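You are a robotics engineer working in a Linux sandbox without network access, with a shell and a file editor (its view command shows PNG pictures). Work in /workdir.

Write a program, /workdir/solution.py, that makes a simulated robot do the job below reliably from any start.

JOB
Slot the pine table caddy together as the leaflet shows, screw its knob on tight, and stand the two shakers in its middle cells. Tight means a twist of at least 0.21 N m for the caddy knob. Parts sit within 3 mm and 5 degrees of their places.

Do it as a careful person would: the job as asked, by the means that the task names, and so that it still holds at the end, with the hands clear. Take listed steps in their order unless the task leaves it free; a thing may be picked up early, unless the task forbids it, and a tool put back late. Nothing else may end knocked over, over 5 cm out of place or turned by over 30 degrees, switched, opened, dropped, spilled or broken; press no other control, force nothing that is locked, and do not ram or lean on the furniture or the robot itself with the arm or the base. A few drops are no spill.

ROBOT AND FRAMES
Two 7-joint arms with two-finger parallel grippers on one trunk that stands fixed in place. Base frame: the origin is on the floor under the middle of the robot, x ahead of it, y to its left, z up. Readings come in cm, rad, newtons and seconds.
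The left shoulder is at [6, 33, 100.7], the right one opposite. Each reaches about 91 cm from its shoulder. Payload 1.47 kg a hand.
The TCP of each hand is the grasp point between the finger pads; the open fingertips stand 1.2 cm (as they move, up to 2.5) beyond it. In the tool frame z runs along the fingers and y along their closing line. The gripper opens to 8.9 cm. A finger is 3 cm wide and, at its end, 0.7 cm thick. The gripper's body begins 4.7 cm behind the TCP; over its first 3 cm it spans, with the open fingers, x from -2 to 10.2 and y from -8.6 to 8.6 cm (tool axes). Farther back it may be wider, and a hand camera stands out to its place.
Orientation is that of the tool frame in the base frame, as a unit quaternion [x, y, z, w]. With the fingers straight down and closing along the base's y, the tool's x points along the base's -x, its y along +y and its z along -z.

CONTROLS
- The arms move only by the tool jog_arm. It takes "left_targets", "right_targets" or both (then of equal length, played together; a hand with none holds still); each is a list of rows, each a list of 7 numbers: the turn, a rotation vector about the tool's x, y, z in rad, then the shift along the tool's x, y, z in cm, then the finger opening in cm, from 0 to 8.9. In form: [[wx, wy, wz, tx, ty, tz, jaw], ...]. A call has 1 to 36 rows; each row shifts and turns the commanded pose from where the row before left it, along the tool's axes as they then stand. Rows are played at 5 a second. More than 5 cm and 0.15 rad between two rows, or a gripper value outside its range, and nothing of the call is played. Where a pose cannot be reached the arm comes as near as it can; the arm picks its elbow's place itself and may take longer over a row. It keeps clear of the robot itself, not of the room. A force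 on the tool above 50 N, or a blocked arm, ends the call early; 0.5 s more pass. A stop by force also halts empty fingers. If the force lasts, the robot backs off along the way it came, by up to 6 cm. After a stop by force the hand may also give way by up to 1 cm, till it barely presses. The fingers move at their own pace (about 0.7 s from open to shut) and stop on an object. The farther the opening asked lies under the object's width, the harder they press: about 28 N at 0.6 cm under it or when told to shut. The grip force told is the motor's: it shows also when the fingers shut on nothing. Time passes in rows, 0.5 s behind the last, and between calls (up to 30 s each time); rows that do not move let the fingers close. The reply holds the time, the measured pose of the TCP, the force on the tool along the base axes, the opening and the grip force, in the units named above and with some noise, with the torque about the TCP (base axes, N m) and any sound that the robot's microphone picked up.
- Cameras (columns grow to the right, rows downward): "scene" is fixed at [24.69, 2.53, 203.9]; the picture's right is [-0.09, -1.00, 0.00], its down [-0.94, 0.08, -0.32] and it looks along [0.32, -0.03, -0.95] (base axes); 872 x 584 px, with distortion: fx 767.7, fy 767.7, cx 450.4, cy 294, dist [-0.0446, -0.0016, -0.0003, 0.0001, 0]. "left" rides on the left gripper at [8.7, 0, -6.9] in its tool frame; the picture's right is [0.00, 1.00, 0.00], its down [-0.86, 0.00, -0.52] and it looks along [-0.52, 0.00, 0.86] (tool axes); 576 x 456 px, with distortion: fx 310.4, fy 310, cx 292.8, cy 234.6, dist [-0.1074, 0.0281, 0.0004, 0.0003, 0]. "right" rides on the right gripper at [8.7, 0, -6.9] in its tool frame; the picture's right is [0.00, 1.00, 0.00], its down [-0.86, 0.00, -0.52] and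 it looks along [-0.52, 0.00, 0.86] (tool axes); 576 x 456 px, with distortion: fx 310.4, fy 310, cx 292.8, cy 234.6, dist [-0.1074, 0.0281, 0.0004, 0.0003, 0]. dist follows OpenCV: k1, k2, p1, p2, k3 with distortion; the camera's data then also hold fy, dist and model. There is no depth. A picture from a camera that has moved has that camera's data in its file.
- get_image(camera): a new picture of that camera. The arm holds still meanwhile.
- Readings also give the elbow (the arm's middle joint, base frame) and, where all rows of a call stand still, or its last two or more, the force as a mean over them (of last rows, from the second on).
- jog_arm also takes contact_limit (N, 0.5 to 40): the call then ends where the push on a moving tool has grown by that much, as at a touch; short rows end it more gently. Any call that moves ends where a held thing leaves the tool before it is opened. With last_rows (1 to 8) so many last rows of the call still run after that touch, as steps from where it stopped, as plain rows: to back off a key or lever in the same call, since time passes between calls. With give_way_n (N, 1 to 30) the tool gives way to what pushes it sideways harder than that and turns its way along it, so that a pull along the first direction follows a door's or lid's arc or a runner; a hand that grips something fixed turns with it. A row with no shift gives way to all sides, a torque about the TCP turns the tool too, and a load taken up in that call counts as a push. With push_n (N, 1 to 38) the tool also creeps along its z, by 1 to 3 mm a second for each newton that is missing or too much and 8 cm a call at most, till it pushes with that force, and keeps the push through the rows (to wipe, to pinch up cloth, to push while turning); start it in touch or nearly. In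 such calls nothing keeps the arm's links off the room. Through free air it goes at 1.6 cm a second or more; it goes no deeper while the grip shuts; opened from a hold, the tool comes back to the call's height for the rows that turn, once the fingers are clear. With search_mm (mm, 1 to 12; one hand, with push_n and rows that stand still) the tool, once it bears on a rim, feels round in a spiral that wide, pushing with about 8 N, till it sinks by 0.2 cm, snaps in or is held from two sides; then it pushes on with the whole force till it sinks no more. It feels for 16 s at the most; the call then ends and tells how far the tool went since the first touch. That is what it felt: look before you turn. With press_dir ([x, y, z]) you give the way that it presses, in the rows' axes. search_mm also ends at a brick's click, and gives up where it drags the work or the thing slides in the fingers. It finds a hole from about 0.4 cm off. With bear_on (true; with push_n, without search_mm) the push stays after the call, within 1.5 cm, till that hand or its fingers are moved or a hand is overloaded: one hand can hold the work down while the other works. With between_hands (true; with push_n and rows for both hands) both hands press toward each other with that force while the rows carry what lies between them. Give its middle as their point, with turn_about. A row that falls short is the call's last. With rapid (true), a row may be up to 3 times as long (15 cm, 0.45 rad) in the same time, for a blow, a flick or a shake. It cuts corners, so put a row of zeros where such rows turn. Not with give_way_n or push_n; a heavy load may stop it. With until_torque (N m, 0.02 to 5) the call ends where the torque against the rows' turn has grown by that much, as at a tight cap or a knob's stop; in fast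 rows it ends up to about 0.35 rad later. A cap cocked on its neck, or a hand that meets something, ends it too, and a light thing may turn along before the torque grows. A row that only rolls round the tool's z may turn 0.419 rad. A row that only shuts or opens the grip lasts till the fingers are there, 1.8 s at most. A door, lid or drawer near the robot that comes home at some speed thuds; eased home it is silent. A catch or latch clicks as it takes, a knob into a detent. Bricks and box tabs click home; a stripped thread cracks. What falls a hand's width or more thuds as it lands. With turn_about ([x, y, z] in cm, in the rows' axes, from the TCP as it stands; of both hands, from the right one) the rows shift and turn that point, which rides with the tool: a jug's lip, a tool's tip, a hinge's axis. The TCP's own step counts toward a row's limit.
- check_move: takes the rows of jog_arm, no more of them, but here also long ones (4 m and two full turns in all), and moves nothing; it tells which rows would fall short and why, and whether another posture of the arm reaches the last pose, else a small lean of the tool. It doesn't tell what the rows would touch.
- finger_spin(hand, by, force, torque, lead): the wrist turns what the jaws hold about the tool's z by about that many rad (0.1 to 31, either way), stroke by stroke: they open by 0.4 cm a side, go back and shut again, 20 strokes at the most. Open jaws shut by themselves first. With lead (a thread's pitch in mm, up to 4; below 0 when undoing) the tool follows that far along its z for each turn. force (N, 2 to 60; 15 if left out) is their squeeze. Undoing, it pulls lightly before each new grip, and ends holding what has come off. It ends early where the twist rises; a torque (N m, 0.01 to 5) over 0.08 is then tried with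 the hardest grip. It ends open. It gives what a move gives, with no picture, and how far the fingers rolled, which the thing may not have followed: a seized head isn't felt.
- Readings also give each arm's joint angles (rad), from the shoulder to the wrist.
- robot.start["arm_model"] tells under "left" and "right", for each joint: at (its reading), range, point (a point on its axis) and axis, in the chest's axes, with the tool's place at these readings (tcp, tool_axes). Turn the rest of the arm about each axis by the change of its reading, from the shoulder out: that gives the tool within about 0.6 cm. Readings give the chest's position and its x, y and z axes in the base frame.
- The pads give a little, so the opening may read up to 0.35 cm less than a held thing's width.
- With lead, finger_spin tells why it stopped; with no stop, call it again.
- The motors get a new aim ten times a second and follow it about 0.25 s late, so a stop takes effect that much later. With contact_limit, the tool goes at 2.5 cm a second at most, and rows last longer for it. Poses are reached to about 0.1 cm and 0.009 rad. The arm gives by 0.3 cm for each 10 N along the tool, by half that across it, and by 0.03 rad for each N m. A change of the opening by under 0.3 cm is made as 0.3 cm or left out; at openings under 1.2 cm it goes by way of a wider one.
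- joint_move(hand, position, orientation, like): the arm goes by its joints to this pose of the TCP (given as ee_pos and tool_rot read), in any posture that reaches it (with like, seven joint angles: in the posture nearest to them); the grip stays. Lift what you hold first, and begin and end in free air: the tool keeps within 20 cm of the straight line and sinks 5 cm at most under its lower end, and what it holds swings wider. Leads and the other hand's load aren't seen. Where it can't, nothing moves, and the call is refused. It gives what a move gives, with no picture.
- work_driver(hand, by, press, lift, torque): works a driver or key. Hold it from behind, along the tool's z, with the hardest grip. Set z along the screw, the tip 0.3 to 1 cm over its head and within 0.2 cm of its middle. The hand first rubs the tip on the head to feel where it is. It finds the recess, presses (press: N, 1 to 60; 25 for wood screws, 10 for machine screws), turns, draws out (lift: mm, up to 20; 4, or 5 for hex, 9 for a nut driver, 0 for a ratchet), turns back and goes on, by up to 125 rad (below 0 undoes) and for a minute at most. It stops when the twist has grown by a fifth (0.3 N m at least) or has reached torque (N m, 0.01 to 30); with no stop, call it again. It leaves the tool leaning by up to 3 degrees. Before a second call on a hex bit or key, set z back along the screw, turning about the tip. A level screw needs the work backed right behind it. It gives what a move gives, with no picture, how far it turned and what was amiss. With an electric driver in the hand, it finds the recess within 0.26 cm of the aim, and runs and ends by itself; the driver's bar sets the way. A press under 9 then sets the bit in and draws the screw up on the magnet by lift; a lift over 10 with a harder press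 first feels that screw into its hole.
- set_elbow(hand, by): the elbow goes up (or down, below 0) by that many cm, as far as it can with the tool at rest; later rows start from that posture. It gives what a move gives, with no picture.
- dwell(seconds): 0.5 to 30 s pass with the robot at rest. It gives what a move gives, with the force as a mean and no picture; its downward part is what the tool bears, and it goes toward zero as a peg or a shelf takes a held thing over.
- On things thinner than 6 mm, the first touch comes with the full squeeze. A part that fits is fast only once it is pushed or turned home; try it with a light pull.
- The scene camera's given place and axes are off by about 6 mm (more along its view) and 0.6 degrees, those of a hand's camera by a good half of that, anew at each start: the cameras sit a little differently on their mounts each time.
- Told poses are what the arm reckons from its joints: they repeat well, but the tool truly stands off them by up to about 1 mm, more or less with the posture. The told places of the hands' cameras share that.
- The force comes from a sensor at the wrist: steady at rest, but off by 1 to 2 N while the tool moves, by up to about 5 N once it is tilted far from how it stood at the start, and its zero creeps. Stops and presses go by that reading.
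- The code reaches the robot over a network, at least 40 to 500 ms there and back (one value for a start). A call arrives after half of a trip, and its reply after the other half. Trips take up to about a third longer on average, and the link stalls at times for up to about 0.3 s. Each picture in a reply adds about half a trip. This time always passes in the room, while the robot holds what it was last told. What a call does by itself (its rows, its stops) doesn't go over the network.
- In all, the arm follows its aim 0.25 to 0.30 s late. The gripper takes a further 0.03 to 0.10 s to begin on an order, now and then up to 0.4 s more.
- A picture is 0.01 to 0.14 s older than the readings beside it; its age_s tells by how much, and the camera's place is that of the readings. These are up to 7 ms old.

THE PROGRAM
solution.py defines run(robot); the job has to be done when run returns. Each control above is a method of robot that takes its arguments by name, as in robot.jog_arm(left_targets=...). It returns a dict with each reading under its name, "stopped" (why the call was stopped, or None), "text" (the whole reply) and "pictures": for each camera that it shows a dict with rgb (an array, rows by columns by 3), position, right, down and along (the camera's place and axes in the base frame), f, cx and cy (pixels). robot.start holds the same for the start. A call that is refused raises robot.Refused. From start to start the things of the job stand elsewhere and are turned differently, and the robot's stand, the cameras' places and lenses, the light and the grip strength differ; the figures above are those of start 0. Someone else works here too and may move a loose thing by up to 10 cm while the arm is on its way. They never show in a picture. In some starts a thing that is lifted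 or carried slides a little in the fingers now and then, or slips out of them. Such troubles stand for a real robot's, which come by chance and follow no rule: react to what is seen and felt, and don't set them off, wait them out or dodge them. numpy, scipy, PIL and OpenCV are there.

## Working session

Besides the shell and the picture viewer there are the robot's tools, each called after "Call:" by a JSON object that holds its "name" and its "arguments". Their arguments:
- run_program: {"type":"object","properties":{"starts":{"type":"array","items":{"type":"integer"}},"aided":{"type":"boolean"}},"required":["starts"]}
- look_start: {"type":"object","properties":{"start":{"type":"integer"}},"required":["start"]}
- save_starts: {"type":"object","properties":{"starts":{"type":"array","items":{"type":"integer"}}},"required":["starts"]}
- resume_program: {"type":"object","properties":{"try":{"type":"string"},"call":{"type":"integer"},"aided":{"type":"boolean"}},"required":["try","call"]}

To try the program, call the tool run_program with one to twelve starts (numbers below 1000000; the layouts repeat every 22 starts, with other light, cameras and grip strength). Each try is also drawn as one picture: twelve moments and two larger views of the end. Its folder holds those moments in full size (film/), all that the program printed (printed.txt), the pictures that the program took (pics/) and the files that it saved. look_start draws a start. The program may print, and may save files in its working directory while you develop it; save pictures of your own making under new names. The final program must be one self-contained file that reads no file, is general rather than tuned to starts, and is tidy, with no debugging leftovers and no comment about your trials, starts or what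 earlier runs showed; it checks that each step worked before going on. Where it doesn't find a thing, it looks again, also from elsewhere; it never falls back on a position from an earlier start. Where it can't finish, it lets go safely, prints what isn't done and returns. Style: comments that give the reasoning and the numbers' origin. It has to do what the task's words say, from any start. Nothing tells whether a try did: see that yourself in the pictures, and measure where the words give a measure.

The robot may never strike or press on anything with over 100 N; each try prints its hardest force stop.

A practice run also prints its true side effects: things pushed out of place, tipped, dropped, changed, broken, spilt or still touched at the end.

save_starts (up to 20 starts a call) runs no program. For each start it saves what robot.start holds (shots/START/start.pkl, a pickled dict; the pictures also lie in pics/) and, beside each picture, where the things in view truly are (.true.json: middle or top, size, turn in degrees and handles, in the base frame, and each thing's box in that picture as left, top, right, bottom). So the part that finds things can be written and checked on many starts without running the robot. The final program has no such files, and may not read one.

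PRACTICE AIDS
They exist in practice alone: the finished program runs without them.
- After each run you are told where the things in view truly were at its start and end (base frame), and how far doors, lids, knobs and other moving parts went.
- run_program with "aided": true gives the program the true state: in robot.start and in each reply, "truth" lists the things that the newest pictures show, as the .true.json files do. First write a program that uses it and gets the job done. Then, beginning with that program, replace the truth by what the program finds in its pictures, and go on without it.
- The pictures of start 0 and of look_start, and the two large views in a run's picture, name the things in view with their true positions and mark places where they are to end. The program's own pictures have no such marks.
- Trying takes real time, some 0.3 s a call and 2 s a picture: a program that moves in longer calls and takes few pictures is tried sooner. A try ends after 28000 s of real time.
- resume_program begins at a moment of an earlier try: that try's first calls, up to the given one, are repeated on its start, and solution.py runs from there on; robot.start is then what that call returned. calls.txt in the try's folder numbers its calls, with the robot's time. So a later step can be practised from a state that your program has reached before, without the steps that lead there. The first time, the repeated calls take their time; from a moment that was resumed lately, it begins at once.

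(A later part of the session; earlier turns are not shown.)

```bash
cd /workdir; cat src/60_crew.py
```

```text
# ---------------------------------------------------------------- getting about and looking

SAFE = 1.5      # room kept round hand and load while they travel
APART = 2.5     # room kept between the two arms


class NoWay(Trouble):
    """A hand is boxed in."""


def between(a, b):
    """The least room between two sets of balls."""
    b = b[(np.abs(b[:, :3] - a[:, :3].mean(0)) < np.ptp(a[:, :3], axis=0) + 20).all(1)]
    return (cdist(a[:, :3], b[:, :3]) - a[:, 3:] - b[:, 3]).min(initial=20.0)


class Crew:
    """Both arms, moving among the things of the scene and keeping the scene up to date."""

    def __init__(self, robot):
        self.scene = Scene()
        self.arms = left, right = Arm(robot, "left"), Arm(robot, "right")
        left.other, right.other = right, left
        self.worker = None      # the arm that last took something
        self.making_way = False
        self.doubtful = set()   # things that someone may have moved
        self.fallen = set()     # things that have slipped out of the fingers
        self.failures, self.dice = 0, np.random.default_rng(0)

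    def whim(self, *shape):
        """Chance costs that grow with a step's failures, so that a new try isn't the same one."""
        return self.dice.random(shape) * min(self.failures, 3)

    def skim(self, arm, start, goal):
        """Poses from over the start to over the goal that keep a load as low as the things under
        it allow, so that it can't fall far; None if no height will do."""
        scene, low = self.scene, min(start.t[2], goal.t[2])
        first, last = (pose.moved(EZ * (low - pose.t[2])) for pose in (start, goal))
        poses, lifts, load = [first, *arm.path(first, last)], [0], scene.family(arm.held)
        for pose in poses:
            lifts.append(max(lifts[-1] - 3, 0))
            while scene.clearance(arm.swept(arm.leaned(pose.moved(lifts[-1] * EZ))), load) < SAFE:
                lifts[-1] += 1
                if lifts[-1] > 30:
                    return None
        lifts = np.array(lifts[1:], float)
        lifts[[0, -1]] = np.maximum(lifts[[0, -1]], (start.t[2] - low, goal.t[2] - low))
        # One hump with sloping sides, a step wider than needed since the arm cuts corners.
        lifts = np.minimum(np.maximum.accumulate(lifts), np.maximum.accumulate(lifts[::-1])[::-1])
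        steps = np.abs(np.arange(len(lifts)) - np.arange(len(lifts))[:, None])
        lifts = (lifts - 2.2 * np.maximum(steps - 1, 0)).max(1)
        return [arm.leaned(pose.moved(lift * EZ)) for pose, lift in zip(poses, lifts)]

    def ways(self, arm, start, goal, detour):
        """Ways between two poses, the better ones first, each as its legs (up, across, down).
        A detour draws the hand back toward its shoulder at one end or both."""
        def legs(*poses):
            return [[arm.leaned(a), *arm.path(a, b)] for a, b in zip(poses, poses[1:])
                    if np.any(np.greater(a.apart(b), (0.05, 0.3 * DEG)))]

        across = arm.held and self.skim(arm, start, goal)
        if across:
            yield legs(start, across[0]), [across], legs(across[-1], goal)
        yield [], [[start, *arm.path(start, goal)]], []
        inward = spin(arm.azimuth(goal.t)) @ -EX
        for back, on in [(0, 0)] + [(0, 12), (12, 0), (12, 12), (20, 20)] * detour:
            for rise in np.arange(0, 26, 1.5):
                height = max(start.t[2], goal.t[2]) + rise
                a, b = (p.moved(EZ * (height - p.t[2])) for p in (start, goal))
                across = [a, a.moved(back * inward), b.moved(on * inward)]
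                across += [goal.moved(on * inward), goal] * bool(on)
                yield legs(start, a), legs(*across) or [[b]], legs(b, goal) * (not on)

    def route(self, arm, goal, detour=False):
        """The first way to a pose that keeps clear of things and of the other arm, as
        (legs up and across, leg down); None if there is none."""
        start = arm.tool.world()
        ignore = self.scene.family(arm.held) if arm.held else []
        other = arm.other.swept()
        apart = min(APART, between(arm.swept(start), other) - 0.2)
        crossings = 0
        for up, across, down in self.ways(arm, start, goal, detour):
            if self.scene.clearance(arm.swept(*sum(across, [])), ignore) >= SAFE - 0.1:
                if between(arm.swept(*sum(up + across + down, [])[::-2]), other) > apart:
                    return up + across, down
                crossings += 1
                if crossings > 2 and not detour:
                    break
        return None

    def free_way(self, arm, goal):
        """A route for which the other hand has made way if it had to and could."""
        way = self.route(arm, goal)
        if not way and self.make_way(arm.other):
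            way = self.route(arm, goal)
        way = way or self.route(arm, goal, True)
        if not way:
            raise NoWay(f"there is no free way for the {arm.side} hand")
        return way

    def make_way(self, arm):
        """Withdraw a hand unless it is busy or is itself being waited for."""
        if arm.busy() or self.making_way:
            return False
        self.making_way = True
        try:
            self.withdraw(arm)
            return True
        except NoWay:
            return False
        finally:
            self.making_way = False

    def travel(self, arm, goal, jaw=None):
        """Take a hand to a pose, in a posture from which it can go on."""
        if jaw is not None and not arm.held:
            arm.jaw = jaw
        if arm.at(goal, 0.1, 0.5 * DEG) and arm.jaw == arm.jaw_sent:
            return
        over, down = self.free_way(arm, goal)
        # The elbow drifts with every move, so an empty hand takes the chance to set it right.
        q = arm.follow(arm.q, sum(over + down, []))
        if q is None or not arm.held and np.abs(q - arm.posture(goal)).max() > 0.8:
            if self.swing_over(arm, goal):
                over, down = self.free_way(arm, goal)
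        arm.go(*over)
        if down:
            arm.go(*down)

    def swing_over(self, arm, goal):
        """Go by the joints to a pose high over the goal; says whether that could be done."""
        scene, start = self.scene, arm.tool.world()
        ignore = scene.family(arm.held) if arm.held else []
        # Such a move may sink 5 cm under its lower end, and what is held hangs farther down.
        height = max(b.top() for b in scene.besides(ignore)) + 9 + 9 * bool(arm.held)
        start, high = (arm.leaned(p.moved(EZ * max(height - p.t[2], 0))) for p in (start, goal))
        inward = spin(arm.azimuth(goal.t)) @ -EX
        ends = [high.moved(back * inward) for back in (0, 5, -5, 12)]
        rise = arm.path(arm.tool.world(), start)
        first = arm.follow(arm.q, rise)
        first = arm.q if first is None else first
        for end, cost in zip(ends, arm.strain(ends)):
            postures = np.linspace(first, arm.posture(end), 11)
            poses = [arm.links(q)[0] for q in postures]
            if cost == np.inf or scene.clearance(arm.swept(*poses[1:]), ignore) < SAFE + 1:
                continue
            near = between(arm.swept(*rise, *poses), arm.other.swept()) < APART + 1
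            if near and not self.make_way(arm.other):
                continue
            if not arm.at(start, 1, 5 * DEG):
                arm.move(rise)
            # A swing that would dip or bulge too far to be allowed is made in two halves.
            dip = min(start.t[2], end.t[2]) - min(pose.t[2] for pose in poses)
            with contextlib.suppress(Refusal):
                if dip > 4 or norm(poses[5].t - (start.t + end.t) / 2) > 17:
                    arm.swing_to(poses[5], postures[5])
                arm.swing_to(end)
                return True
        return False

    def withdraw(self, arm):
        """Send a hand out of the way; with a load, over where that came from, so that it would
        fall on the table if it slipped."""
        if arm.held:
            self.travel(arm, arm.leaned(arm.over_source(self.scene.top() + 12)))
        else:
            self.travel(arm, arm.rest, OPEN)

    # -- looking

    def vantage(self, arm, target, slopes, distance, avoid=None, merit=lambda _eye: 1):
        """The best pose to see a point from, as (cost, pose).

        avoid: balls to keep away from; merit: how good a place is for the camera, from 0 to 1.
        """
        choices = list(itertools.product(range(-75, 76, 15), slopes, (0, 4, 8), (7, 18)))
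        toward = arm.azimuth(target)
        poses = [camera_pose(target, toward + turn * DEG, slope * DEG, distance + extra, up * DEG)
                 for turn, slope, extra, up in choices]
        costs = arm.strain(poses) + self.whim(len(poses)) + [
            0.1 * extra + 0.03 * (abs(slope - slopes[0]) + up) for _, slope, extra, up in choices]
        best = np.inf, None
        for i in np.argsort(costs):
            if costs[i] >= best[0]:
                break
            cost = costs[i] + 8 * (1 - merit(poses[i].out(CAMERA)))
            if cost < best[0] and self.is_free(arm, poses[i], avoid):
                best = cost, poses[i]
        return best

    def is_free(self, arm, pose, avoid=None):
        balls = arm.balls(pose, gap=OPEN)
        return (self.scene.clearance(balls) > SAFE + 0.3
                and (avoid is None or between(balls, avoid) > APART + 0.5))

    def look(self, arm):
        """A picture. Loose things that should show in it and don't are noted as doubtful."""
        scene, view = self.scene, arm.look()
        for body in (*scene.shakers, scene.knob):
            loose = body in scene.known and not body.parent
            if loose and colour_match([view], body, scene.known, 1) < 0.15:
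                self.doubtful.add(body)
        # The floor is loose till it carries a part; its slots tell whether it is still in place.
        floor = scene.floor
        bare = floor in scene.known and not floor.parent and not scene.family(floor)[1:]
        if bare and len(Edges(view, [floor], scene.known, 1).uv) > 70:
            if not self.sees(floor, [view], 0.7) and scene.scores[floor][0] < SHOWN:
                self.doubtful.add(floor)
        return view

    def look_at(self, target, slopes, distance):
        """Bring the camera that gets there best to a view of a point; returns its arm, if any."""
        options = [(*self.vantage(arm, target, slopes, distance), arm)
                   for arm in self.arms if not arm.held]
        _, pose, arm = min(options, key=lambda option: option[0])
        if pose is None:
            return None
        self.travel(arm, pose, OPEN)
        self.worker = None
        return arm

    def sees(self, body, views, wide=1.0):
        """Whether the body, with what it rides on, shows about where it is believed to be.
        If so, the belief is corrected."""
        root = body.chain()[-1]
        believed = poses_of(self.scene.family(root))
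        if self.scene.settle(root, views, wide) > SHOWN and (
                body is root or self.scene.judge([body], views) > 0.8 * SHOWN):
            return True
        put_back(believed)
        return False

    def overview(self, spots):
        """Pictures straight down; each spot is the camera's place in the cutting board's axes."""
        views, self.worker = [], None
        for arm in self.arms:
            if arm.held and spots:
                self.withdraw(arm)
        for x, y, height in spots:
            arm = self.arms[int(y < 0)]
            arm = arm.other if arm.held else arm
            # A hand that can't get past the other's load looks from nearer its own side.
            for shift in (0, 13, 26):
                spot = self.scene.mat.out((x, y + shift * arm.sign, 0))
                pose = arm.leaned(camera_pose(spot, 0, 0, height))
                with contextlib.suppress(NoWay):
                    if arm.strain([pose], -1) < np.inf:
                        self.travel(arm, pose, OPEN)
                        views.append(arm.look())
                        break
        return views

    def locate(self, body, views):
        """Find a thing anew: in the given views from above, else in others from nearer by."""
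        scene, views, fallen = self.scene, list(views), body in self.fallen
        scene.forget(body)
        # Telling how a fallen thing leans takes pictures from places that aren't in one line.
        x, y, _ = np.clip(scene.mat.into(body.middle()), (-8, -30, 0), (0, 30, 0))
        rounds = [[(x - 11, y, 33), (x + 2, y, 33)] * fallen, [(-3, 9, 33), (-12, -9, 33)],
                  [(-8, 42, 38), (-8, -44, 38)], [(-13, 14, 33), (2, -22, 33)]]
        for k, spots in enumerate(rounds):
            views = views[:2 * fallen or 2 * (k == 0)] + self.overview(spots)
            score = views and scene.find(body, views, fallen or k == 3)
            if score:
                # What shows poorly is confirmed from close by, and from another side.
                near = score < 1.6 * SHOWN and self.look_at(body.middle(), (15, 0, 30), 21)
                if not near or self.sees(body, [near.look()], 0.7):
                    return self.fallen.discard(body)
                scene.forget(body)
        raise Trouble(f"the {body.name} is nowhere to be seen")

    def lose(self, body):
        self.scene.forget(body)
        body.put(body.world())
        body.home, self.scene.missed[body] = None, [body.middle()]
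        self.fallen.add(body)

    def take_stock(self):
        """Look over the whole table, and find what isn't where it was."""
        scene = self.scene
        views = self.overview([(-9, 19, 43), (-9, -22, 43)])
        if not views:
            raise NoWay("no hand can get over the table to look")
        racks = [rack for rack in (scene.long_rack, scene.short_rack) if scene.family(rack)[1:]]
        things = [scene.floor, *racks, *scene.shakers, scene.knob, *scene.boards]
        loose = [b for b in things if b.parent is None]
        unseen = [b for b in loose if b in scene.known and not self.sees(b, views)]
        for rack in scene.long_rack, scene.short_rack:  # an empty one only has to be kept clear of
            if rack not in racks:
                self.sees(rack, views)
        # What has fallen comes first, as it may hide something that hasn't moved at all.
        for body in sorted(loose, key=lambda b: (b not in self.fallen, b in unseen)):
            group, points = scene.family(body), body.world().out(body.balls[:, :3])
            shown = max(view.shows(points, scene.besides(group)).mean() for view in views)
            if body in unseen and shown < 0.4:
                scene.known = scene.besides(group) + group
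            elif body not in scene.known or body in unseen and not self.sees(body, views):
                for other in unseen:
                    if other is not body and is_turned(other) and not self.sees(other, views):
                        scene.forget(other)
                self.locate(body, views)
        self.doubtful.clear()

    def survey(self):
        """Find the cutting board and the kit, and calibrate both hand cameras on them."""
        scene, needed = self.scene, SHOWN * (1.5 if self.failures < 2 else 1)
        # From 43 cm up, two pictures cover all of the table that the arms can work on.
        for x, y in ((60, 6), (56, -6), (56, 18)):
            for arm in self.arms:
                arm.swing_to(camera_pose(vec(x, y + 22 * arm.sign, 75), 0, 0, 43))
            views = [arm.look() for arm in self.arms]
            if scene.find_mat(views) and all(
                    scene.find(b, views) for b in (scene.floor, scene.long_rack, scene.short_rack)):
                break
        else:
            raise Trouble("the cutting board with the kit on it is nowhere to be seen")
        # Tilting and rolling a hand tells its camera's error from that of the things' places.
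        for arm in self.arms:
            self.withdraw(arm.other)
            toward = arm.azimuth(scene.floor.t)
            place = scene.floor.t + spin(toward) @ vec(-14, 0, 21.5)
            poses = [Frame(place + 3 * EZ * bool(roll),
                           tool_axes(toward, tilt * DEG) @ spin(roll * DEG))
                     for tilt, roll in ((22, 80), (12, 0), (22, -80))]
            _, aslant = self.vantage(arm, scene.floor.t, (30, 25, 35), 30)
            for pose in poses + [aslant] * bool(aslant):
                self.travel(arm, arm.leaned(pose), OPEN)
                views.append(arm.look())
        # Uncalibrated views can mislead the search, so what fits poorly afterwards is sought anew.
        for _ in range(3):
            poor = [body for body, score in scene.calibrate(views).items() if score < needed]
            if not poor or not all(scene.find(body, views[:2]) for body in poor):
                break
        if poor:
            raise Trouble(f"the pictures of the {poor[0].name} don't agree with each other")
        for body in (*scene.shakers, scene.knob):
            scene.forget(body)
        for body in (*scene.shakers, scene.knob):
            self.locate(body, views[:2])
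```

```bash
cd /workdir; sed -n 1,360p src/70_handling.py
```

```text
# ---------------------------------------------------------------- taking and placing

OTHER_ARM = vec(0.25, 0.25, 0.25, 0.004, 0.004, 0.004)      # how far the two arms disagree
HAND_OVER = 8.0                                             # its cost, beside those of grips

# A way to hold a thing: tool pose, the point between the pads, its width there, the opening,
# and the side from which the hand comes.
Grip = collections.namedtuple("Grip", "pose point width opening cost away", defaults=[EZ])
# A pose for a thing, with the height over it from which it has to go straight down.
Goal = collections.namedtuple("Goal", "pose entry cost")


# How the fingers come in round a turned thing: (room beyond its width, shift along their closing
# line, cost). Off centre, one finger slips in between it and what it has rolled against.
APPROACHES = ((2.3, 0, 0.25), (1.2, 0, 0.5), (1.4, 0.8, 3.5), (1.4, -0.8, 3.5))


def upright_grips(body):
    """From above: a shaker by its cap, the knob by its bulb, the floor by its post."""
    # The pads reach 2.4 cm beyond the TCP. Only the tips take a cap, so that the palm stays
    # above the knob when the shaker stands in its cell.
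    tcp, height, width, tilts = {
        "knob": (6.1, 5.8, 3.1, (0, 10, 20, 30)),
        "caddy floor": (7.4, 6.5, 0.6, (10, 20, 30, 40)),
    }.get(body.name, (SHAKER_HEIGHT + 0.3, 8.5, 3.5, (0, 8, 16, 24, 32)))
    point = body.world().out(EZ * height)
    # A knob that has fallen into a cell leaves room only for the tips, or for a part of the pads.
    offsets = itertools.product((0, -0.7, 0.7), (0, 1.3)) if body.shapes is KNOB else [(0, 0)]
    for yaw, tilt, (room, aside, cost), (shift, back) in itertools.product(
            range(0, 360, 15), tilts, APPROACHES if is_turned(body) else APPROACHES[:2], offsets):
        R = tool_axes(yaw * DEG, tilt * DEG)
        yield Grip(Frame(point - R @ vec(shift, aside, tcp - height + back), R), point,
                   width, width + room, cost + 2 * (abs(shift) + back))


def lying_grips(body):
    """Across a lying knob or shaker, near its top; the tips reach just past its axis. Where it
    has fallen against something, also farther along. Places are (height, cost)."""
    places = ([(5.8, 0), (2.9, 4), (0.9, 5)] if body.shapes is KNOB else
              [(6.0, 0), (8.3, 3), (3.5, 3), (1.5, 4)])
    pose = body.world()
    # Banking lifts one finger over the cutting board's rim; a steep thing allows any bank.
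    banks = (-14, 14) + (-60, -40, 40, 60, 90) * int(abs(pose.R[2, 2]) > 0.6)
    slants = [(0, 0), (-12, 0), (12, 0), *((0, bank) for bank in banks)]
    for (height, extra), side, (skew, bank), tilt in itertools.product(
            places, (0, 180), slants, (-30, -20, -10, 0, 15, 30)):
        yaw = heading(pose.R[:, 2]) + (side + skew) * DEG
        R = rot(pose.R[:, 2] * bank * DEG) @ tool_axes(yaw, tilt * DEG)
        point = pose.out(EZ * height)
        width = 2 * body.shapes[0].radius(height + vec(-1.3, 0, 1.3)).max()     # under a pad
        for back, shift, (room, aside, cost) in itertools.product(
                (1.3, 1.8), (0, -0.7, 0.7), APPROACHES):
            cost += extra + 0.06 * min(abs(skew + bank), 14) + 0.7 * abs(shift) + 1.5 * (back - 1.3)
            tool = Frame(point - R @ vec(shift, aside, back), R)
            yield Grip(tool, point, width, width + room, cost)


def end_grips(knob):
    """From end to end, for a knob that lies too near something for a finger to get beside it."""
    axis, length = knob.world().R[:, 2], knob.high[2]
    for side, tilt, shift, reach in itertools.product(
            (1, -1), range(-40, 41, 10), (0, -0.6, 0.6), (0.9, 0.5)):
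        z = rot(axis * tilt * DEG) @ square_to(-EZ, axis)
        R = np.array([np.cross(side * axis, z), side * axis, z]).T
        back = fingertip(length) - reach + abs(np.sin(tilt * DEG))      # aslant, a corner leads
        yield Grip(Frame(knob.middle() - R @ vec(shift, 0, back), R), knob.middle(), length, OPEN,
                   8 + abs(shift) - 2 * reach + 0.02 * abs(tilt), -z)


def top_grips(board):
    """By the faces, over the middle of the upper edge, with the camera looking along it.
    Off the middle the board may swing; a shallow grip is for one that another has fallen against.
    """
    pose, (_, half, height) = board.world(), board.high
    for side, tilt, x, depth in itertools.product(
            (0, 180), range(10, 41, 5), (0, -1, -2.5, -4), (0.6, -1.1)):
        along = pose.R @ spin(side * DEG)
        tool = Frame(pose.t + along @ vec(x, 0, height - depth), along @ tool_axes(0, tilt * DEG))
        cost = 0.01 * abs(tilt - 25) - 0.9 * x + 4 * (depth < 0)
        yield Grip(tool, tool.out((1.5 - depth / 2) * EZ), 2 * half, 2 * half + 2.4, cost,
                   -tool.R[:, 2] if board.tipped else EZ)


def rim_grips(board):
    """By the faces, anywhere round the rim."""
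    length, half, height = board.high
    for turn, side in itertools.product((0, 90, 180, 270), (0, 180)):
        rim = board.world() @ Frame(board.pivot, rot(EY * turn * DEG) @ spin(side * DEG))
        span, out = (height / 2, length) if turn % 180 else (length, height / 2)
        for x, tilt, depth, room in itertools.product(
                np.linspace(2.2 - span, span - 2.2, int(span) // 2 * 2 - 1), (-30, -10, 10, 30, 50),
                (0.5, -0.7), (2.4, 1.2)):
            tool = rim @ Frame((x, 0, out - depth), tool_axes(0, tilt * DEG))
            cost = 1.5 + 0.1 * abs(x) + 0.01 * abs(tilt - 10) - 0.5 * depth + 0.6 / room
            yield Grip(tool, tool.out(1.5 * EZ), 2 * half, 2 * half + room, cost, -tool.R[:, 2])


def flat_grips(board):
    """Across a board that lies on a face, from edge to edge; the tips reach nearly through."""
    pose, (length, half, height) = board.world(), board.high
    face = pose.R @ rot(-EX * np.sign(pose.R[2, 1]) * np.pi / 2)     # its z is the upper face's
    places = [0] + [s * x for x in (3.4, 6.8, 10.2, length - 0.5) for s in (-1, 1) if x < length]
    for x, side, tilt, bank, reach, room in itertools.product(
            places, (0, 180), (0, -12, 12, -25, 25), (0, -12, 12, -24, 24),
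            (0.7, -0.15, -0.35), (2.2, 1.1)):
        low = TAB * (board.shapes is SIDE_RAIL and abs(x) != 6.8)
        width, depth = height - low, 2 * half + reach
        R = face @ rot(EX * bank * DEG) @ tool_axes(side * DEG, tilt * DEG)
        # Aslant, one finger has to go deeper for the other to catch, and a corner leads.
        depth += width / 2 * abs(np.sin(bank * DEG)) - 1.5 * abs(np.sin(tilt * DEG))
        tips = pose.out((x, 0, low + width / 2)) + (half - depth) * face[:, 2]
        cost = (0.6 / (2 * half + reach) + 0.05 * abs(tilt) + 0.1 * abs(bank) + 0.6 / room
                + 0.3 * abs(abs(x) - 6.8))      # out of the middle, which the other hand will take
        yield Grip(Frame(tips - fingertip(width) * R[:, 2], R), tips - 0.3 * R[:, 2], width,
                   min(width + room, OPEN), cost, -R[:, 2])


def grips(body):
    """The ways to take a thing that leave it room in front of the palm."""
    if body.shapes is FLOOR:
        return list(upright_grips(body))
    if is_turned(body):
        ways = upright_grips(body) if stands(body) else [
            *lying_grips(body), *(end_grips(body) if body.shapes is KNOB else [])]
    elif body.tipped:
        ways = [*top_grips(body), *rim_grips(body), *flat_grips(body)]
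    else:
        ways = top_grips(body)
    return [g for g in ways if (body.distance(g.pose.out(PALM[:, :3])) - PALM[:, 3]).min() > 0.2]


def carried(grip, move):
    """The grip, moved along with what it is on."""
    away = grip.away if grip.away is EZ else move.R @ grip.away
    return grip._replace(pose=move @ grip.pose, point=move.out(grip.point), away=away)


def over_top(pose, body):
    """The tool's pose raised till the fingertips can pass over the body."""
    tips = (pose.carry(hand_balls(1.0)) @ vec(0, 0, 1, -1)).min()
    return pose.moved(EZ * (body.top() + SAFE + 0.4 - tips))


def before(grip, body):
    """Where the hand stands before it comes in for a grip."""
    return over_top(grip.pose, body) if grip.away is EZ else grip.pose.moved(5.5 * grip.away)


def fingertips_on(point, yaw, tilt):
    """The tool pose at which the shut fingertips touch a level face at this point."""
    R = tool_axes(yaw, tilt)
    return Frame(point - fingertip(0) * R[:, 2] + 1.5 * np.sin(tilt) * EZ, R)


def turns(pose, count):
    """The pose turned about the vertical through its origin, in equal steps."""
    return [Frame(pose.t, spin(2 * np.pi * k / count) @ pose.R, pose.parent) for k in range(count)]


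class Handling(Crew):

    def __init__(self, robot):
        super().__init__(robot)
        self.shunned = []       # tool poses at which a grip has failed

    def crowding(self, arm, pose, gaps, ignore, away=EZ):
        """How tight it is round a hand that comes in to this pose; infinite if too tight."""
        poses = [pose.moved(away * back) for back in (0, 2, 4)]
        if away is not EZ:
            poses += [pose.moved(5.5 * away + rise * EZ) for rise in (0, 3, 6)]
        room = self.scene.clearance(np.vstack([arm.balls(*poses, gap=gap) for gap in gaps]), ignore)
        return np.inf if room < 0.08 else 0.5 / (min(room, 2) + 0.2)

    def risen(self, arm, pose):
        """The pose, raised till the fingers have room to open fully."""
        for _ in range(10):
            balls = np.vstack([arm.balls(pose, gap=gap) for gap in (3, 5, 7, OPEN)])
            if self.scene.clearance(balls) > 0.6:
                break
            pose = pose.moved(EZ)
        return pose

    def best_goal(self, arm, body, in_hand, width, goals, limit=np.inf):
        """The goal that suits an arm holding the body in this way, as (cost, goal)."""
        back, best = in_hand.inverse(), (limit, None)
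        poses = [goal.pose.world() @ back for goal in goals]
        costs = (arm.strain(poses, [goal.entry + 1 for goal in goals])
                 + [goal.cost for goal in goals] + self.whim(len(goals)))
        load = self.scene.family(body)
        for i in np.argsort(costs)[:30]:
            if costs[i] + 0.2 >= best[0]:
                break
            cost = costs[i] + self.crowding(arm, poses[i], (width, width + 1.2), load)
            if cost < best[0]:
                best = cost, goals[i]
        return best

    def onward(self, arm, body, grip, goals, limit=np.inf):
        """The cost of bringing the body to a goal with this grip; infinite if over the limit."""
        in_hand = grip.pose.inverse() @ body.world()
        cost, goal = self.best_goal(arm, body, in_hand, grip.width, goals, limit)
        if not goal:
            return np.inf
        # If the arm can't follow the way there, it has to swing the load high up.
        way = arm.path(grip.pose, goal.pose.world().moved(EZ * goal.entry) @ in_hand.inverse())
        return cost + 4 * (arm.follow(arm.posture(grip.pose), way) is None)

    def plan(self, body, goals):
        """The arm and grip that suit both the thing's place and one of the goals, or None."""
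        choices, options = grips(body), []
        hands = np.array([g.pose.carry(hand_balls(round(g.width, 1))) for g in choices])
        room = self.scene.room(hands[..., :3].reshape(-1, 3), [body]) - hands[..., 3].ravel()
        choices = list(itertools.compress(choices, room.reshape(len(hands), -1).min(1) > 0))
        shunned = [3 * sum(np.all(np.less(g.pose.apart(p), (2.5, 20 * DEG))) for p in self.shunned)
                   for g in choices]
        for arm in self.arms * bool(choices):
            costs = arm.strain([g.pose for g in choices], 3) + self.whim(len(choices)) + shunned
            options += [(g.cost + cost, arm, g) for g, cost in zip(choices, costs)]
        limit, best = 30.0, None
        for cost, arm, grip in sorted(options, key=lambda option: option[0]):
            if cost + 0.4 >= limit:
                break
            cost += self.crowding(arm, grip.pose, (grip.width, grip.opening), [body], grip.away)
            if cost < limit and body.parent is None:    # it has to show when the hand is over it
                eye, points = before(grip, body).out(CAMERA), body.world().out(body.balls[::2, :3])
                hidden = np.any([b.hides(eye, points) for b in self.scene.besides([body])], 0)
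                cost += 5 * hidden.mean() ** 2
            if cost + 0.2 < limit:
                cost += min(self.onward(arm, body, grip, goals, limit - cost - 0.1),
                            HAND_OVER if body.tipped and body in self.scene.boards else np.inf)
                if cost < limit:
                    limit, best = cost, (arm, grip)
        return best

    def take(self, body, goals):
        """Pick a thing up in a way that suits the goals. Returns the arm, or None if none does."""
        for arm in self.arms:
            if arm.held is body:
                return arm
        unseen = False
        for _ in range(7):
            if self.doubtful:
                self.take_stock()
            choice = self.plan(body, goals())
            if not choice:
                return None
            arm, grip = choice
            if arm is not self.worker:
                self.withdraw(arm.other)
                self.worker = arm
            # Look once more with the fingers just clear of it: someone may have moved it meanwhile.
            believed = body.world()
            if grip.away is EZ:
                self.travel(arm, arm.leaned(self.risen(arm, before(grip, body))), OPEN)
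            else:
                self.travel(arm, arm.leaned(before(grip, body)), grip.opening)
            view = self.look(arm)
            if self.scene.floor in self.doubtful:
                raise Trouble("the caddy floor has been moved")
            if not self.sees(body, [view], 0.5 if body.tipped else 1.0):
                # Either it has been moved, or the rack that it stands in.
                self.shunned.append(grip.pose)
                if body.parent and unseen:
                    self.lose(body)
                self.scene.forget(body.chain()[-1])
                self.take_stock()
                unseen = True
                continue
            self.doubtful.discard(body)
            if not self.doubtful and np.all(np.less(body.world().apart(believed), (0.8, 8 * DEG))):
                grip = carried(grip, body.world() @ believed.inverse())
                if self.close_on(arm, grip):
                    arm.hold(body, grip.point)
                    self.scene.missed.pop(body, None)
                    arm.go(arm.leaned(arm.tool.moved(2.5 * EZ)), pace=1.5)
                    return arm
        raise Trouble(f"the {body.name} couldn't be taken")

    def close_on(self, arm, grip):
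        """Come in round a thing and shut the fingers; says whether they have it."""
        hover = grip.pose.moved(grip.away * ((arm.tool.t - grip.pose.t) @ grip.away))
        arm.jaw = grip.opening
        arm.go(arm.path(arm.tool.world(), arm.leaned(hover)))
        arm.move(arm.path(hover, grip.pose), pace=0.5, contact_limit=6)
        if arm.at(grip.pose, 0.3, 2 * DEG):
            arm.set_jaw(0)
            if -0.4 < arm.gap - grip.width < 0.3 and arm.gap > 0.3:
                return True
            arm.jaw = grip.opening
        arm.move(arm.path(arm.tool.world(), hover))
        self.shunned.append(grip.pose)
        return False

    def plan_drag(self, board):
        """How to draw a board into the open and nearer, as (arm, tool pose, shift)."""
        scene, pose, options = self.scene, board.world(), []
        rim = pose.out(board.balls[:, :3])
        if min(rack.distance(rim).min() for rack in (scene.long_rack, scene.short_rack)) < 0.3:
            raise Trouble(f"the {board.name} is out of reach, and its rack would slide with it")
        rim = rim + 0.4 * EZ    # raised off what it rests on
        rim = rim[scene.room(rim, [board]) > 0]
        upper = board.middle() + board.high[1] * EZ
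        tools = [fingertips_on(upper + x * pose.R[:, 0], yaw * DEG, tilt * DEG)
                 for x in (0, -4, 4) for yaw in range(0, 360, 45) for tilt in (0, 15, 30, 45)]
        for length, turn in itertools.product((5, 2.5), range(0, 360, 15)):
            shift = length * spin(turn * DEG) @ EX
            way = rim + np.linspace(0, 1, 16)[:, None, None] * shift
            grazes = (scene.room(way.reshape(-1, 3), [board]) < -0.05).reshape(16, -1).any(0).sum()
            if grazes < 6 and (scene.mat.into(board.middle() + shift)[0] > -13 or shift[0] > -1):
                room = np.minimum(scene.room(way[-1], [board, scene.mat]), 3)
                gain = room.min() + 5 * room.mean() - 0.4 * shift[0] - 0.5 * grazes - self.whim()
                for arm in self.arms:
                    costs = arm.strain(tools, 4) + arm.strain(stack(tools).moved(shift), 4)
                    options += [(cost - gain, arm, tool, shift)
                                for cost, tool in zip(costs, tools) if cost < np.inf]
        for _, arm, tool, shift in sorted(options, key=lambda option: option[0]):
            if all(self.crowding(arm, tool.moved(share * shift), [0], [board]) < 1.5
                   for share in (0, 0.5, 1)):
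                return arm, tool, shift
        raise Trouble(f"the {board.name} is out of reach")

    def drag(self, board):
        """Move a board that can't be taken as it lies: the pads grip it better than the table."""
        arm, tool, shift = self.plan_drag(board)
        self.withdraw(arm.other)
        self.travel(arm, arm.leaned(over_top(tool, board)), 0)
        arm.feel(tool.moved(-1.5 * EZ), 5, 0.3, 2)
        start = arm.tool.world()
        arm.move(arm.path(start, start.moved(shift)), pace=0.6, push_n=7)
        board.put(board.world().moved(shift))
        self.let_go_of_all()
        self.lose(board)
        self.take_stock()

    def plan_meeting(self, giver, goals):
        """Where the other hand can take over the held board, as (giver's pose, taker's grip).
        It takes it so that it can go on to a goal; failing that, by an end, to hand it back."""
        scene, taker, board = self.scene, giver.other, giver.held
        offers, giving = [], giver.tool.carry(hand_balls(round(giver.gap + 1, 1)))
        for grip in grips(board):
            if grip.width < grip.opening - 2 < 2:
                room = between(giving, grip.pose.carry(hand_balls(round(grip.opening, 1))))
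                in_hand = grip.pose.inverse() @ board.world()
                if room > 1:
                    cost, _ = self.best_goal(taker, board, in_hand, grip.width, goals)
                    in_way = max(9 - norm(in_hand.out(board.high * EZ)), 0)
                    offers.append((grip.cost + 4 / min(room, 4) + min(cost, HAND_OVER + 2 + in_way),
                                   carried(grip, giver.tool.inverse())))
        # The board is tried in all attitudes, over the cutting board's near half, above the caddy.
        places = [scene.mat.out((x, 0, z)) * [1, 0, 1] + y * EY
                  for x in (-12, -5) for y in (-8, 0, 8, 16) for z in (17, 23)]
        attitudes = [spin(yaw * DEG) @ rot(EY * pitch * DEG) @ rot(EX * roll * DEG)
                     for yaw in range(0, 360, 30) for pitch in (0, -25, 25, -55, 55)
                     for roll in range(0, 360, 30)]
        poses = stack([Frame(p - R @ board.pivot, R) @ giver.in_hand().inverse()
                       for p in places for R in attitudes])
        strains = giver.strain(poses) + 0.05 * (poses.t[:, 2] - scene.top())
        easy = np.argsort(strains)[:1500]
```

```bash
cd /workdir; sed -n 361,700p src/70_handling.py
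```

```text
        poses, strains, options = Frame(poses.t[easy], poses.R[easy]), strains[easy], []
        for cost, grip in sorted(offers, key=lambda offer: offer[0])[:120]:
            costs = cost + strains + self.whim(len(easy)) + np.maximum(
                *(taker.strain(poses @ grip.pose.moved(back * grip.away)) for back in (0, 8)))
            options += [(costs[i], Frame(poses.t[i], poses.R[i]), grip)
                        for i in np.argsort(costs)[:8]]
        for cost, pose, grip in sorted(options, key=lambda option: option[0]):
            if cost == np.inf:
                break
            taking = pose @ grip.pose
            ready = taking @ Frame(-8 * EZ)
            giving = giver.swept(pose, pose @ Frame(-6 * EZ))
            coming = taker.balls(*(ready.moved(up * EZ) for up in (0, 4, 8, 12)), gap=grip.opening)
            both = np.vstack([giving, coming, taker.balls(taking)])
            if (scene.clearance(both, [board]) > SAFE + 0.5
                    and between(coming, giver.swept(pose)) > APART + 0.3
                    and between(giver.balls(pose)[-4:], taker.balls(taking)) > APART
                    and between(giver.balls(pose), taker.balls(taking)[-4:]) > APART):
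                return pose, grip
        raise Trouble(f"there is no way to pass the {board.name} to the other hand")

    def hand_over(self, giver, goals):
        """Pass the held board to the other hand; returns that arm."""
        taker, board = giver.other, giver.held
        self.withdraw(taker)
        self.withdraw(giver)
        self.sight_held(giver, [giver.look()])
        board.tipped = True
        pose, grip = self.plan_meeting(giver, goals)
        grip = carried(grip, giver.in_hand().inverse())
        self.travel(giver, pose)
        self.travel(taker, (board.world() @ grip.pose) @ Frame(-8 * EZ), grip.opening)
        # The taker goes by its own camera, since the two arms don't quite agree.
        seen = new_board(board.name, board.shapes)
        seen.put(board.world())
        seen.tipped = True
        self.scene.known.remove(board)
        shown = self.sees(seen, [taker.look()], 0.7)
        self.scene.known.append(board)
        grip = carried(grip, seen.world())
        if not shown or not self.close_on(taker, grip):
            raise Trouble(f"the {taker.side} hand didn't get hold of the {board.name}")
        giver.let_go().put(seen.world())
        taker.hold(board, grip.point)
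        giver.jaw = min(round(giver.gap + 2, 1), OPEN)
        giver.move(giver.path(giver.tool.world(), giver.tool @ Frame(-6 * EZ)), pace=1.5)
        self.withdraw(giver)
        self.worker = taker
        return taker

    def choose(self, arm, goals, limit=np.inf):
        """The best of the goals for the thing as it now sits in the fingers, or None."""
        return self.best_goal(arm, arm.held, arm.in_hand(), arm.gap, goals, limit)[1]

    def sight_held(self, arm, views):
        """Find how the held thing sits in the fingers: it can slide and swing between the pads."""
        scene, body, pinch = self.scene, arm.held, arm.pinch
        others, believed, results = scene.besides([body]), poses_of([pinch, body]), []
        slants = [0] if body is scene.floor else (0, -12, 12, -24, 24, -36, 36, -48, 48)
        for slant, drop in itertools.product(slants, np.arange(0, min(arm.sag(), 3), 1.3)):
            put_back(believed)
            pinch.nudge(np.r_[-drop * pinch.world().R[2] * (1, 0, 1), EY * slant * DEG])
            if body is scene.floor:     # it hangs level, but turns about its round post
                ranges = {2: (0.75, 0.15), 5: (8 * DEG, 0.5 * DEG)}
                for _ in range(2):
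                    sweep(views, [body], others, body, ranges, 30)
                scene.adjust(views, [body], {body: vec(0.15, 0.15, 0.3, DEG, DEG, 5 * DEG)})
            else:
                if arm.gap > 4.2:   # what is held by its edges may have squared itself to the pads
                    sweep(views, [body], others, pinch, {2: (0.6, 0.2), 3: (14 * DEG, DEG)}, 24)
                ranges = {0: (1, 0.125), 2: (1, 0.125), 4: (6 * DEG, DEG)}
                sweep(views, [body], others, pinch, ranges, 24)
                scene.adjust(views, [body], {pinch: arm.leeway()})
            score = scene.scores[body][0] - 0.004 * abs(slant) - 0.02 * drop
            results.append((score, poses_of([pinch, body])))
            if score > 0.55:
                break
        score, best = max(results, key=lambda result: result[0])
        put_back(best if score > 0.8 * SHOWN else believed)
        return score

    def release(self, arm):
        """Open the fingers as far as there is room, and rise clear of the thing."""
        body = arm.let_go()
        for room in (2.4, 1.8, 1.2):
            arm.jaw = min(round(arm.gap + room, 1), OPEN)
            if self.scene.clearance(arm.balls(gap=arm.jaw), [body]) > 0.4:
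                break
        start = arm.tool.world()
        arm.move(arm.path(start, self.risen(arm, over_top(start, body))), pace=1.5)
        arm.set_jaw(OPEN)

    def let_go_of_all(self):
        """Open the hands that carry nothing, and lift them clear."""
        for arm in sorted(self.arms, key=lambda a: -a.tool.t[2]):
            if not arm.held and arm.jaw != OPEN:
                arm.jaw = max(arm.jaw, round(min(arm.gap + 1.5, OPEN), 1))
                above = self.risen(arm, arm.tool.moved(5.5 * EZ))
                arm.move(arm.path(arm.tool.world(), above), pace=2)
                arm.set_jaw(OPEN)

    def regroup(self):
        """After trouble: see how a load now hangs before it is moved, get clear and take stock."""
        for arm in self.arms:
            if arm.held:
                self.sight_held(arm, [arm.look(), arm.other.look()])
        self.let_go_of_all()
        self.take_stock()

    def set_down(self, body, goals):
        """Carry a thing to one of some places on the table; says whether any could be reached."""
        arm = self.take(body, goals)
        goal = arm and self.choose(arm, goals())
        if not goal:
            return False

        def over(rise):
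            return goal.pose.moved(EZ * rise) @ arm.in_hand().inverse()

        self.travel(arm, arm.leaned(over(arm.sag() + 0.8)))
        self.sight_held(arm, [self.look(arm)])
        # The table is felt for, as the thing may have slid in the fingers unseen.
        arm.feel(arm.leaned(over(1.7)), 6, 0.5, 0.5)
        if arm.feel(over(-1), 4, 0.4, 1.3) > 1.8:
            raise Trouble(f"the {body.name} met something above the table")
        self.release(arm)
        if stands(body):
            body.put(Frame(np.r_[body.t[:2], goal.pose.t[2]], swing(body.R[:, 2], EZ) @ body.R))
        if not self.sees(body, [self.look(arm)]):
            self.lose(body)
            self.take_stock()
        self.doubtful.discard(body)
        return True

    # -- fitting parts into the caddy

    def post_watcher(self, arm, goal):
        """Have the free hand watch from the side, where the working hand's camera is blind."""
        watcher, body, seat = arm.other, arm.held, goal.pose.world()
        target = seat.t + EZ * (goal.entry + 1)
        lowest = seat @ arm.in_hand().inverse()
        highest, lift = lowest.moved(EZ * (goal.entry + 5)), EZ * (goal.entry + 0.5)
        avoid = np.vstack([arm.swept(), arm.swept(lowest, highest, gap=OPEN)])
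        hand = Body("hand", hand_shapes(round(arm.gap, 1)), lowest.t + lift, lowest.R)
        foot = body.balls[np.argsort(body.balls[:, 2])[:len(body.balls) // 3], :3]
        foot = seat.out(foot * [1, 1, 0.5]) + lift
        # The own camera looks along a board; for a round thing, toward the hand's far side.
        blind = unit((target - hand.out(CAMERA)) * [1, 1, 0]) if is_turned(body) else seat.R[:, 0]

        def merit(eye):
            end_on = abs(unit((target - eye) * [1, 1, 0]) @ blind)
            return 1 - 0.5 * hand.hides(eye, foot).mean() - max(end_on - 0.7, 0)

        _, pose = self.vantage(watcher, target, (45, 35, 55, 27), 25, avoid, merit)
        # A hand that already has a good view stays where it is.
        camera = watcher.tool @ Frame(CAMERA, rot(-EY * CAMERA_TILT))
        up, aside, ahead = camera.into(target)
        in_picture = ahead < 35 and abs(aside) < 0.4 * ahead and -0.2 < up / ahead < 0.45
        if (in_picture and watcher.jaw == OPEN and merit(camera.t) > 0.8
                and self.is_free(watcher, watcher.tool, avoid)):
            return
        self.travel(watcher, pose or watcher.rest, OPEN)

    def sight_caddy(self, arm):
        """Locate the caddy with both cameras, in this arm's reckoning; returns the views."""
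        scene = self.scene
        views = own, side = self.look(arm), self.look(arm.other)
        caddy = scene.family(scene.floor)
        believed, results = poses_of([*caddy, side.slack]), []
        # From close by, the own camera may see too little of the caddy to find it by itself.
        for guides in ([own], [], views):
            put_back(believed)
            if not guides or self.sees(scene.floor, guides, 0.7):
                ranges = {0: (0.8, 0.1), 1: (0.8, 0.1), 2: (0.4, 0.4)}
                sweep([side], caddy, scene.known, side.slack, ranges, 20)
                scene.adjust(views, caddy, {scene.floor: UPRIGHT, side.slack: OTHER_ARM})
                results.append((scene.judge(caddy, views), poses_of([*caddy, side.slack])))
                if results[-1][0] > 0.7:
                    break
        score, best = max(results, key=lambda result: result[0])
        if score < SHOWN:
            put_back(believed)
            raise Trouble("the caddy isn't where it was")
        put_back(best)
        return views

    def line_up(self, arm, pose):
        """Look and correct till the held thing hangs at a pose given in the floor's axes."""
        scene, body = self.scene, arm.held

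        def miss():
            ends = np.array([body.low, body.high]) * [1, 0, 1]
            return np.abs((body.world().out(ends) - pose.world().out(ends)) * [1, 1, 0.3]).max()

        for _ in range(4):
            views = self.sight_caddy(arm)
            if self.sight_held(arm, views) < 0.8 * SHOWN:
                raise Trouble(f"the {body.name} doesn't show in the fingers")
            scene.adjust(views, [*scene.family(scene.floor), body], {
                scene.floor: UPRIGHT, views[1].slack: OTHER_ARM, arm.pinch: arm.leeway()})
            near = miss() < 0.2 and arm.at(pose.world() @ arm.in_hand().inverse(), 0.5)
            for _ in range(2 if near else 1):
                if miss() > 0.05:       # the joints have 0.75 mm of play each way
                    arm.go(arm.leaned(pose.world() @ arm.in_hand().inverse()), pace=1.5)
            if near:
                return

    def fit_in(self, body, goals, aside=0.0):
        """Lower a part into its place in the caddy; says whether any place could be reached.

        aside: how far outward it keeps till the last centimetre.
        """
        if self.is_in(body, goals):
            return True
        arm = self.take(body, lambda: goals)
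        if not arm:
            return False
        for _ in range(3 * (body in self.scene.boards)):
            if self.choose(arm, goals, 20):
                break
            arm = self.hand_over(arm, goals)
        goal = self.choose(arm, goals)
        if not goal and body in self.scene.boards:
            raise Trouble(f"the {body.name} can't be brought to its place as it is held")
        if not goal:
            return False
        seat = goal.pose
        out = unit(seat.t * [1, 1, 0]) * aside

        def over(rise, shift=out):
            return Frame(seat.t + EZ * rise + shift, seat.R, seat.parent)

        def tool(rise, shift=out):
            return over(rise, shift).world() @ arm.in_hand().inverse()

        def lower(rise, shift, force=5):
            arm.feel(tool(rise, shift), force, 0.4 if goal.entry > 2 and force < 10 else 0.2, 0.5)
            return body.world().t[2] - seat.world().t[2]

        self.travel(arm, arm.leaned(tool(goal.entry + 1 + arm.sag(), 4 * out)))
        self.post_watcher(arm, goal)
        for attempt in range(3):
            self.line_up(arm, over(goal.entry + 0.5))
            if aside and lower(0.7, out) < 0.9:
                arm.go(tool(0.7, 0))
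            shift = np.zeros(3)
            high = lower(-0.3, shift)
            # The post fits to within 1 mm. What stands on the rim is tried a bit to each side.
            for turn in range(0, 360, 60) if not aside else ():
                if abs(high - goal.entry) < 0.4:
                    shift = spin((turn + 30 * attempt) * DEG) @ EX * (0.13 + 0.04 * attempt)
                    for _ in range(2):
                        arm.move(tool(goal.entry + 0.5, shift))
                    high = lower(-0.3, shift)
            if 0.2 < high < goal.entry - 0.3 and not aside:     # it has gone in, but rubs
                high = lower(-0.3, shift, 12)
            if high < 0.35:
                self.release(arm)
                body.put(seat.world())
                if not self.verify(arm, body, seat):
                    raise Trouble(f"the {body.name} doesn't sit in its place")
                return True
            start = arm.tool.world()
            arm.go(arm.path(start, start.moved(EZ * (goal.entry + 1 - high))), pace=1.5)
        raise Trouble(f"the {body.name} stops {high:.1f} cm above its place")

    def is_in(self, body, goals):
        """Whether a fresh look shows the part in its place already, as after a fall into it."""
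        pose = body.world()
        seat = min((goal.pose for goal in goals), key=lambda seat: seat.world().apart(pose)[1])
        near = norm(seat.world().t - pose.t) < 1.3 and lean(body) < 10 * DEG
        if not near or any(arm.held is body for arm in self.arms):
            return False
        arm = self.look_at(body.middle(), (25, 35, 15), 21)
        return bool(arm) and self.verify(arm, body, seat)

    def offset(self, body, seat, views):
        """How far a part is off its seat: (sideways, in height, slant); infinite if unseen."""
        scene = self.scene
        # The post leaves the knob only its height, and a shaker has nothing to be stuck on.
        side, rise = 0.1 if body is scene.knob else 0.5, 0.1 if body in scene.shakers else 1.2
        ranges = {0: (side, 0.1), 1: (side, 0.1), 2: (rise, 0.1)}
        sweep(views, [body], scene.known, body, ranges, 24)
        free = np.r_[side / 2, side / 2, rise / 3, vec(6, 6, 2) * side * DEG]
        scene.adjust(views, [body], {body: free})
        if scene.judge([body], views) < 0.8 * SHOWN:
            return [np.inf] * 3
        ends = [body.pivot + s * EX * body.high * (not is_turned(body)) for s in (-1, 1)]
        shift = body.out(ends) - seat.out(ends)
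        slant = angle_between(body.R[:, 2], seat.R[:, 2])
        return norm(shift[:, :2], axis=1).max(), shift[:, 2].max(), slant

    def verify(self, arm, body, seat):
        """Check in pictures that a part sits in its place; a board that stands proud is pressed."""
        scene = self.scene
        # 3 mm and 5 degrees are allowed. A board that is down is held nearer than that by its
        # joints, so for boards the height decides. The knob is drawn down by its thread.
        limits = ((0.45, 0.2, 7 * DEG) if body in scene.boards else
                  (0.27, 0.27, 4.5 * DEG) if body in scene.shakers else (0.3, 0.6, 5 * DEG))
        body.put(body.world(), scene.floor)
        for _ in range(3):
            body.home, body.tipped = Frame(seat.t, seat.R), False
            body.play = JOINT_PLAY * (3 if is_turned(body) else 1)
            offset = self.offset(body, seat, self.sight_caddy(arm))
            if np.all(np.less(offset, limits)):
                return True
            if is_turned(body) or offset[0] == np.inf or not self.press(arm, body):
                break
        body.put(body.world())
        body.home, body.tipped = None, body in scene.boards
        return False

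    def press(self, arm, board):
        """Press on a board's higher end with the shut fingers; says whether that could be done."""
        pose, height = board.world(), board.high[2]
        end = np.sign(pose.R[2, 0]) * (5 if abs(pose.R[2, 0]) > 0.5 * DEG else 1.8)
        point, options = pose.out((end, 0, height)), []
        for side, tilt in itertools.product((90, 270), (0, 10, 20)):    # the tips lie across it
            tool = fingertips_on(point, heading(pose.R[:, 0]) + side * DEG, tilt * DEG)
            cost = arm.strain([tool], 3)[0] + 0.03 * tilt + self.crowding(arm, tool, [0], [board])
            options.append((cost, tool))
        cost, tool = min(options, key=lambda option: option[0])
        if cost == np.inf:
            return False
        self.travel(arm, tool.moved(2.5 * EZ), 0)
        arm.feel(tool.moved(-2 * EZ), 12, 0.3, 2)
        arm.move(tool.moved(4 * EZ))
        arm.set_jaw(OPEN)
        return True
```

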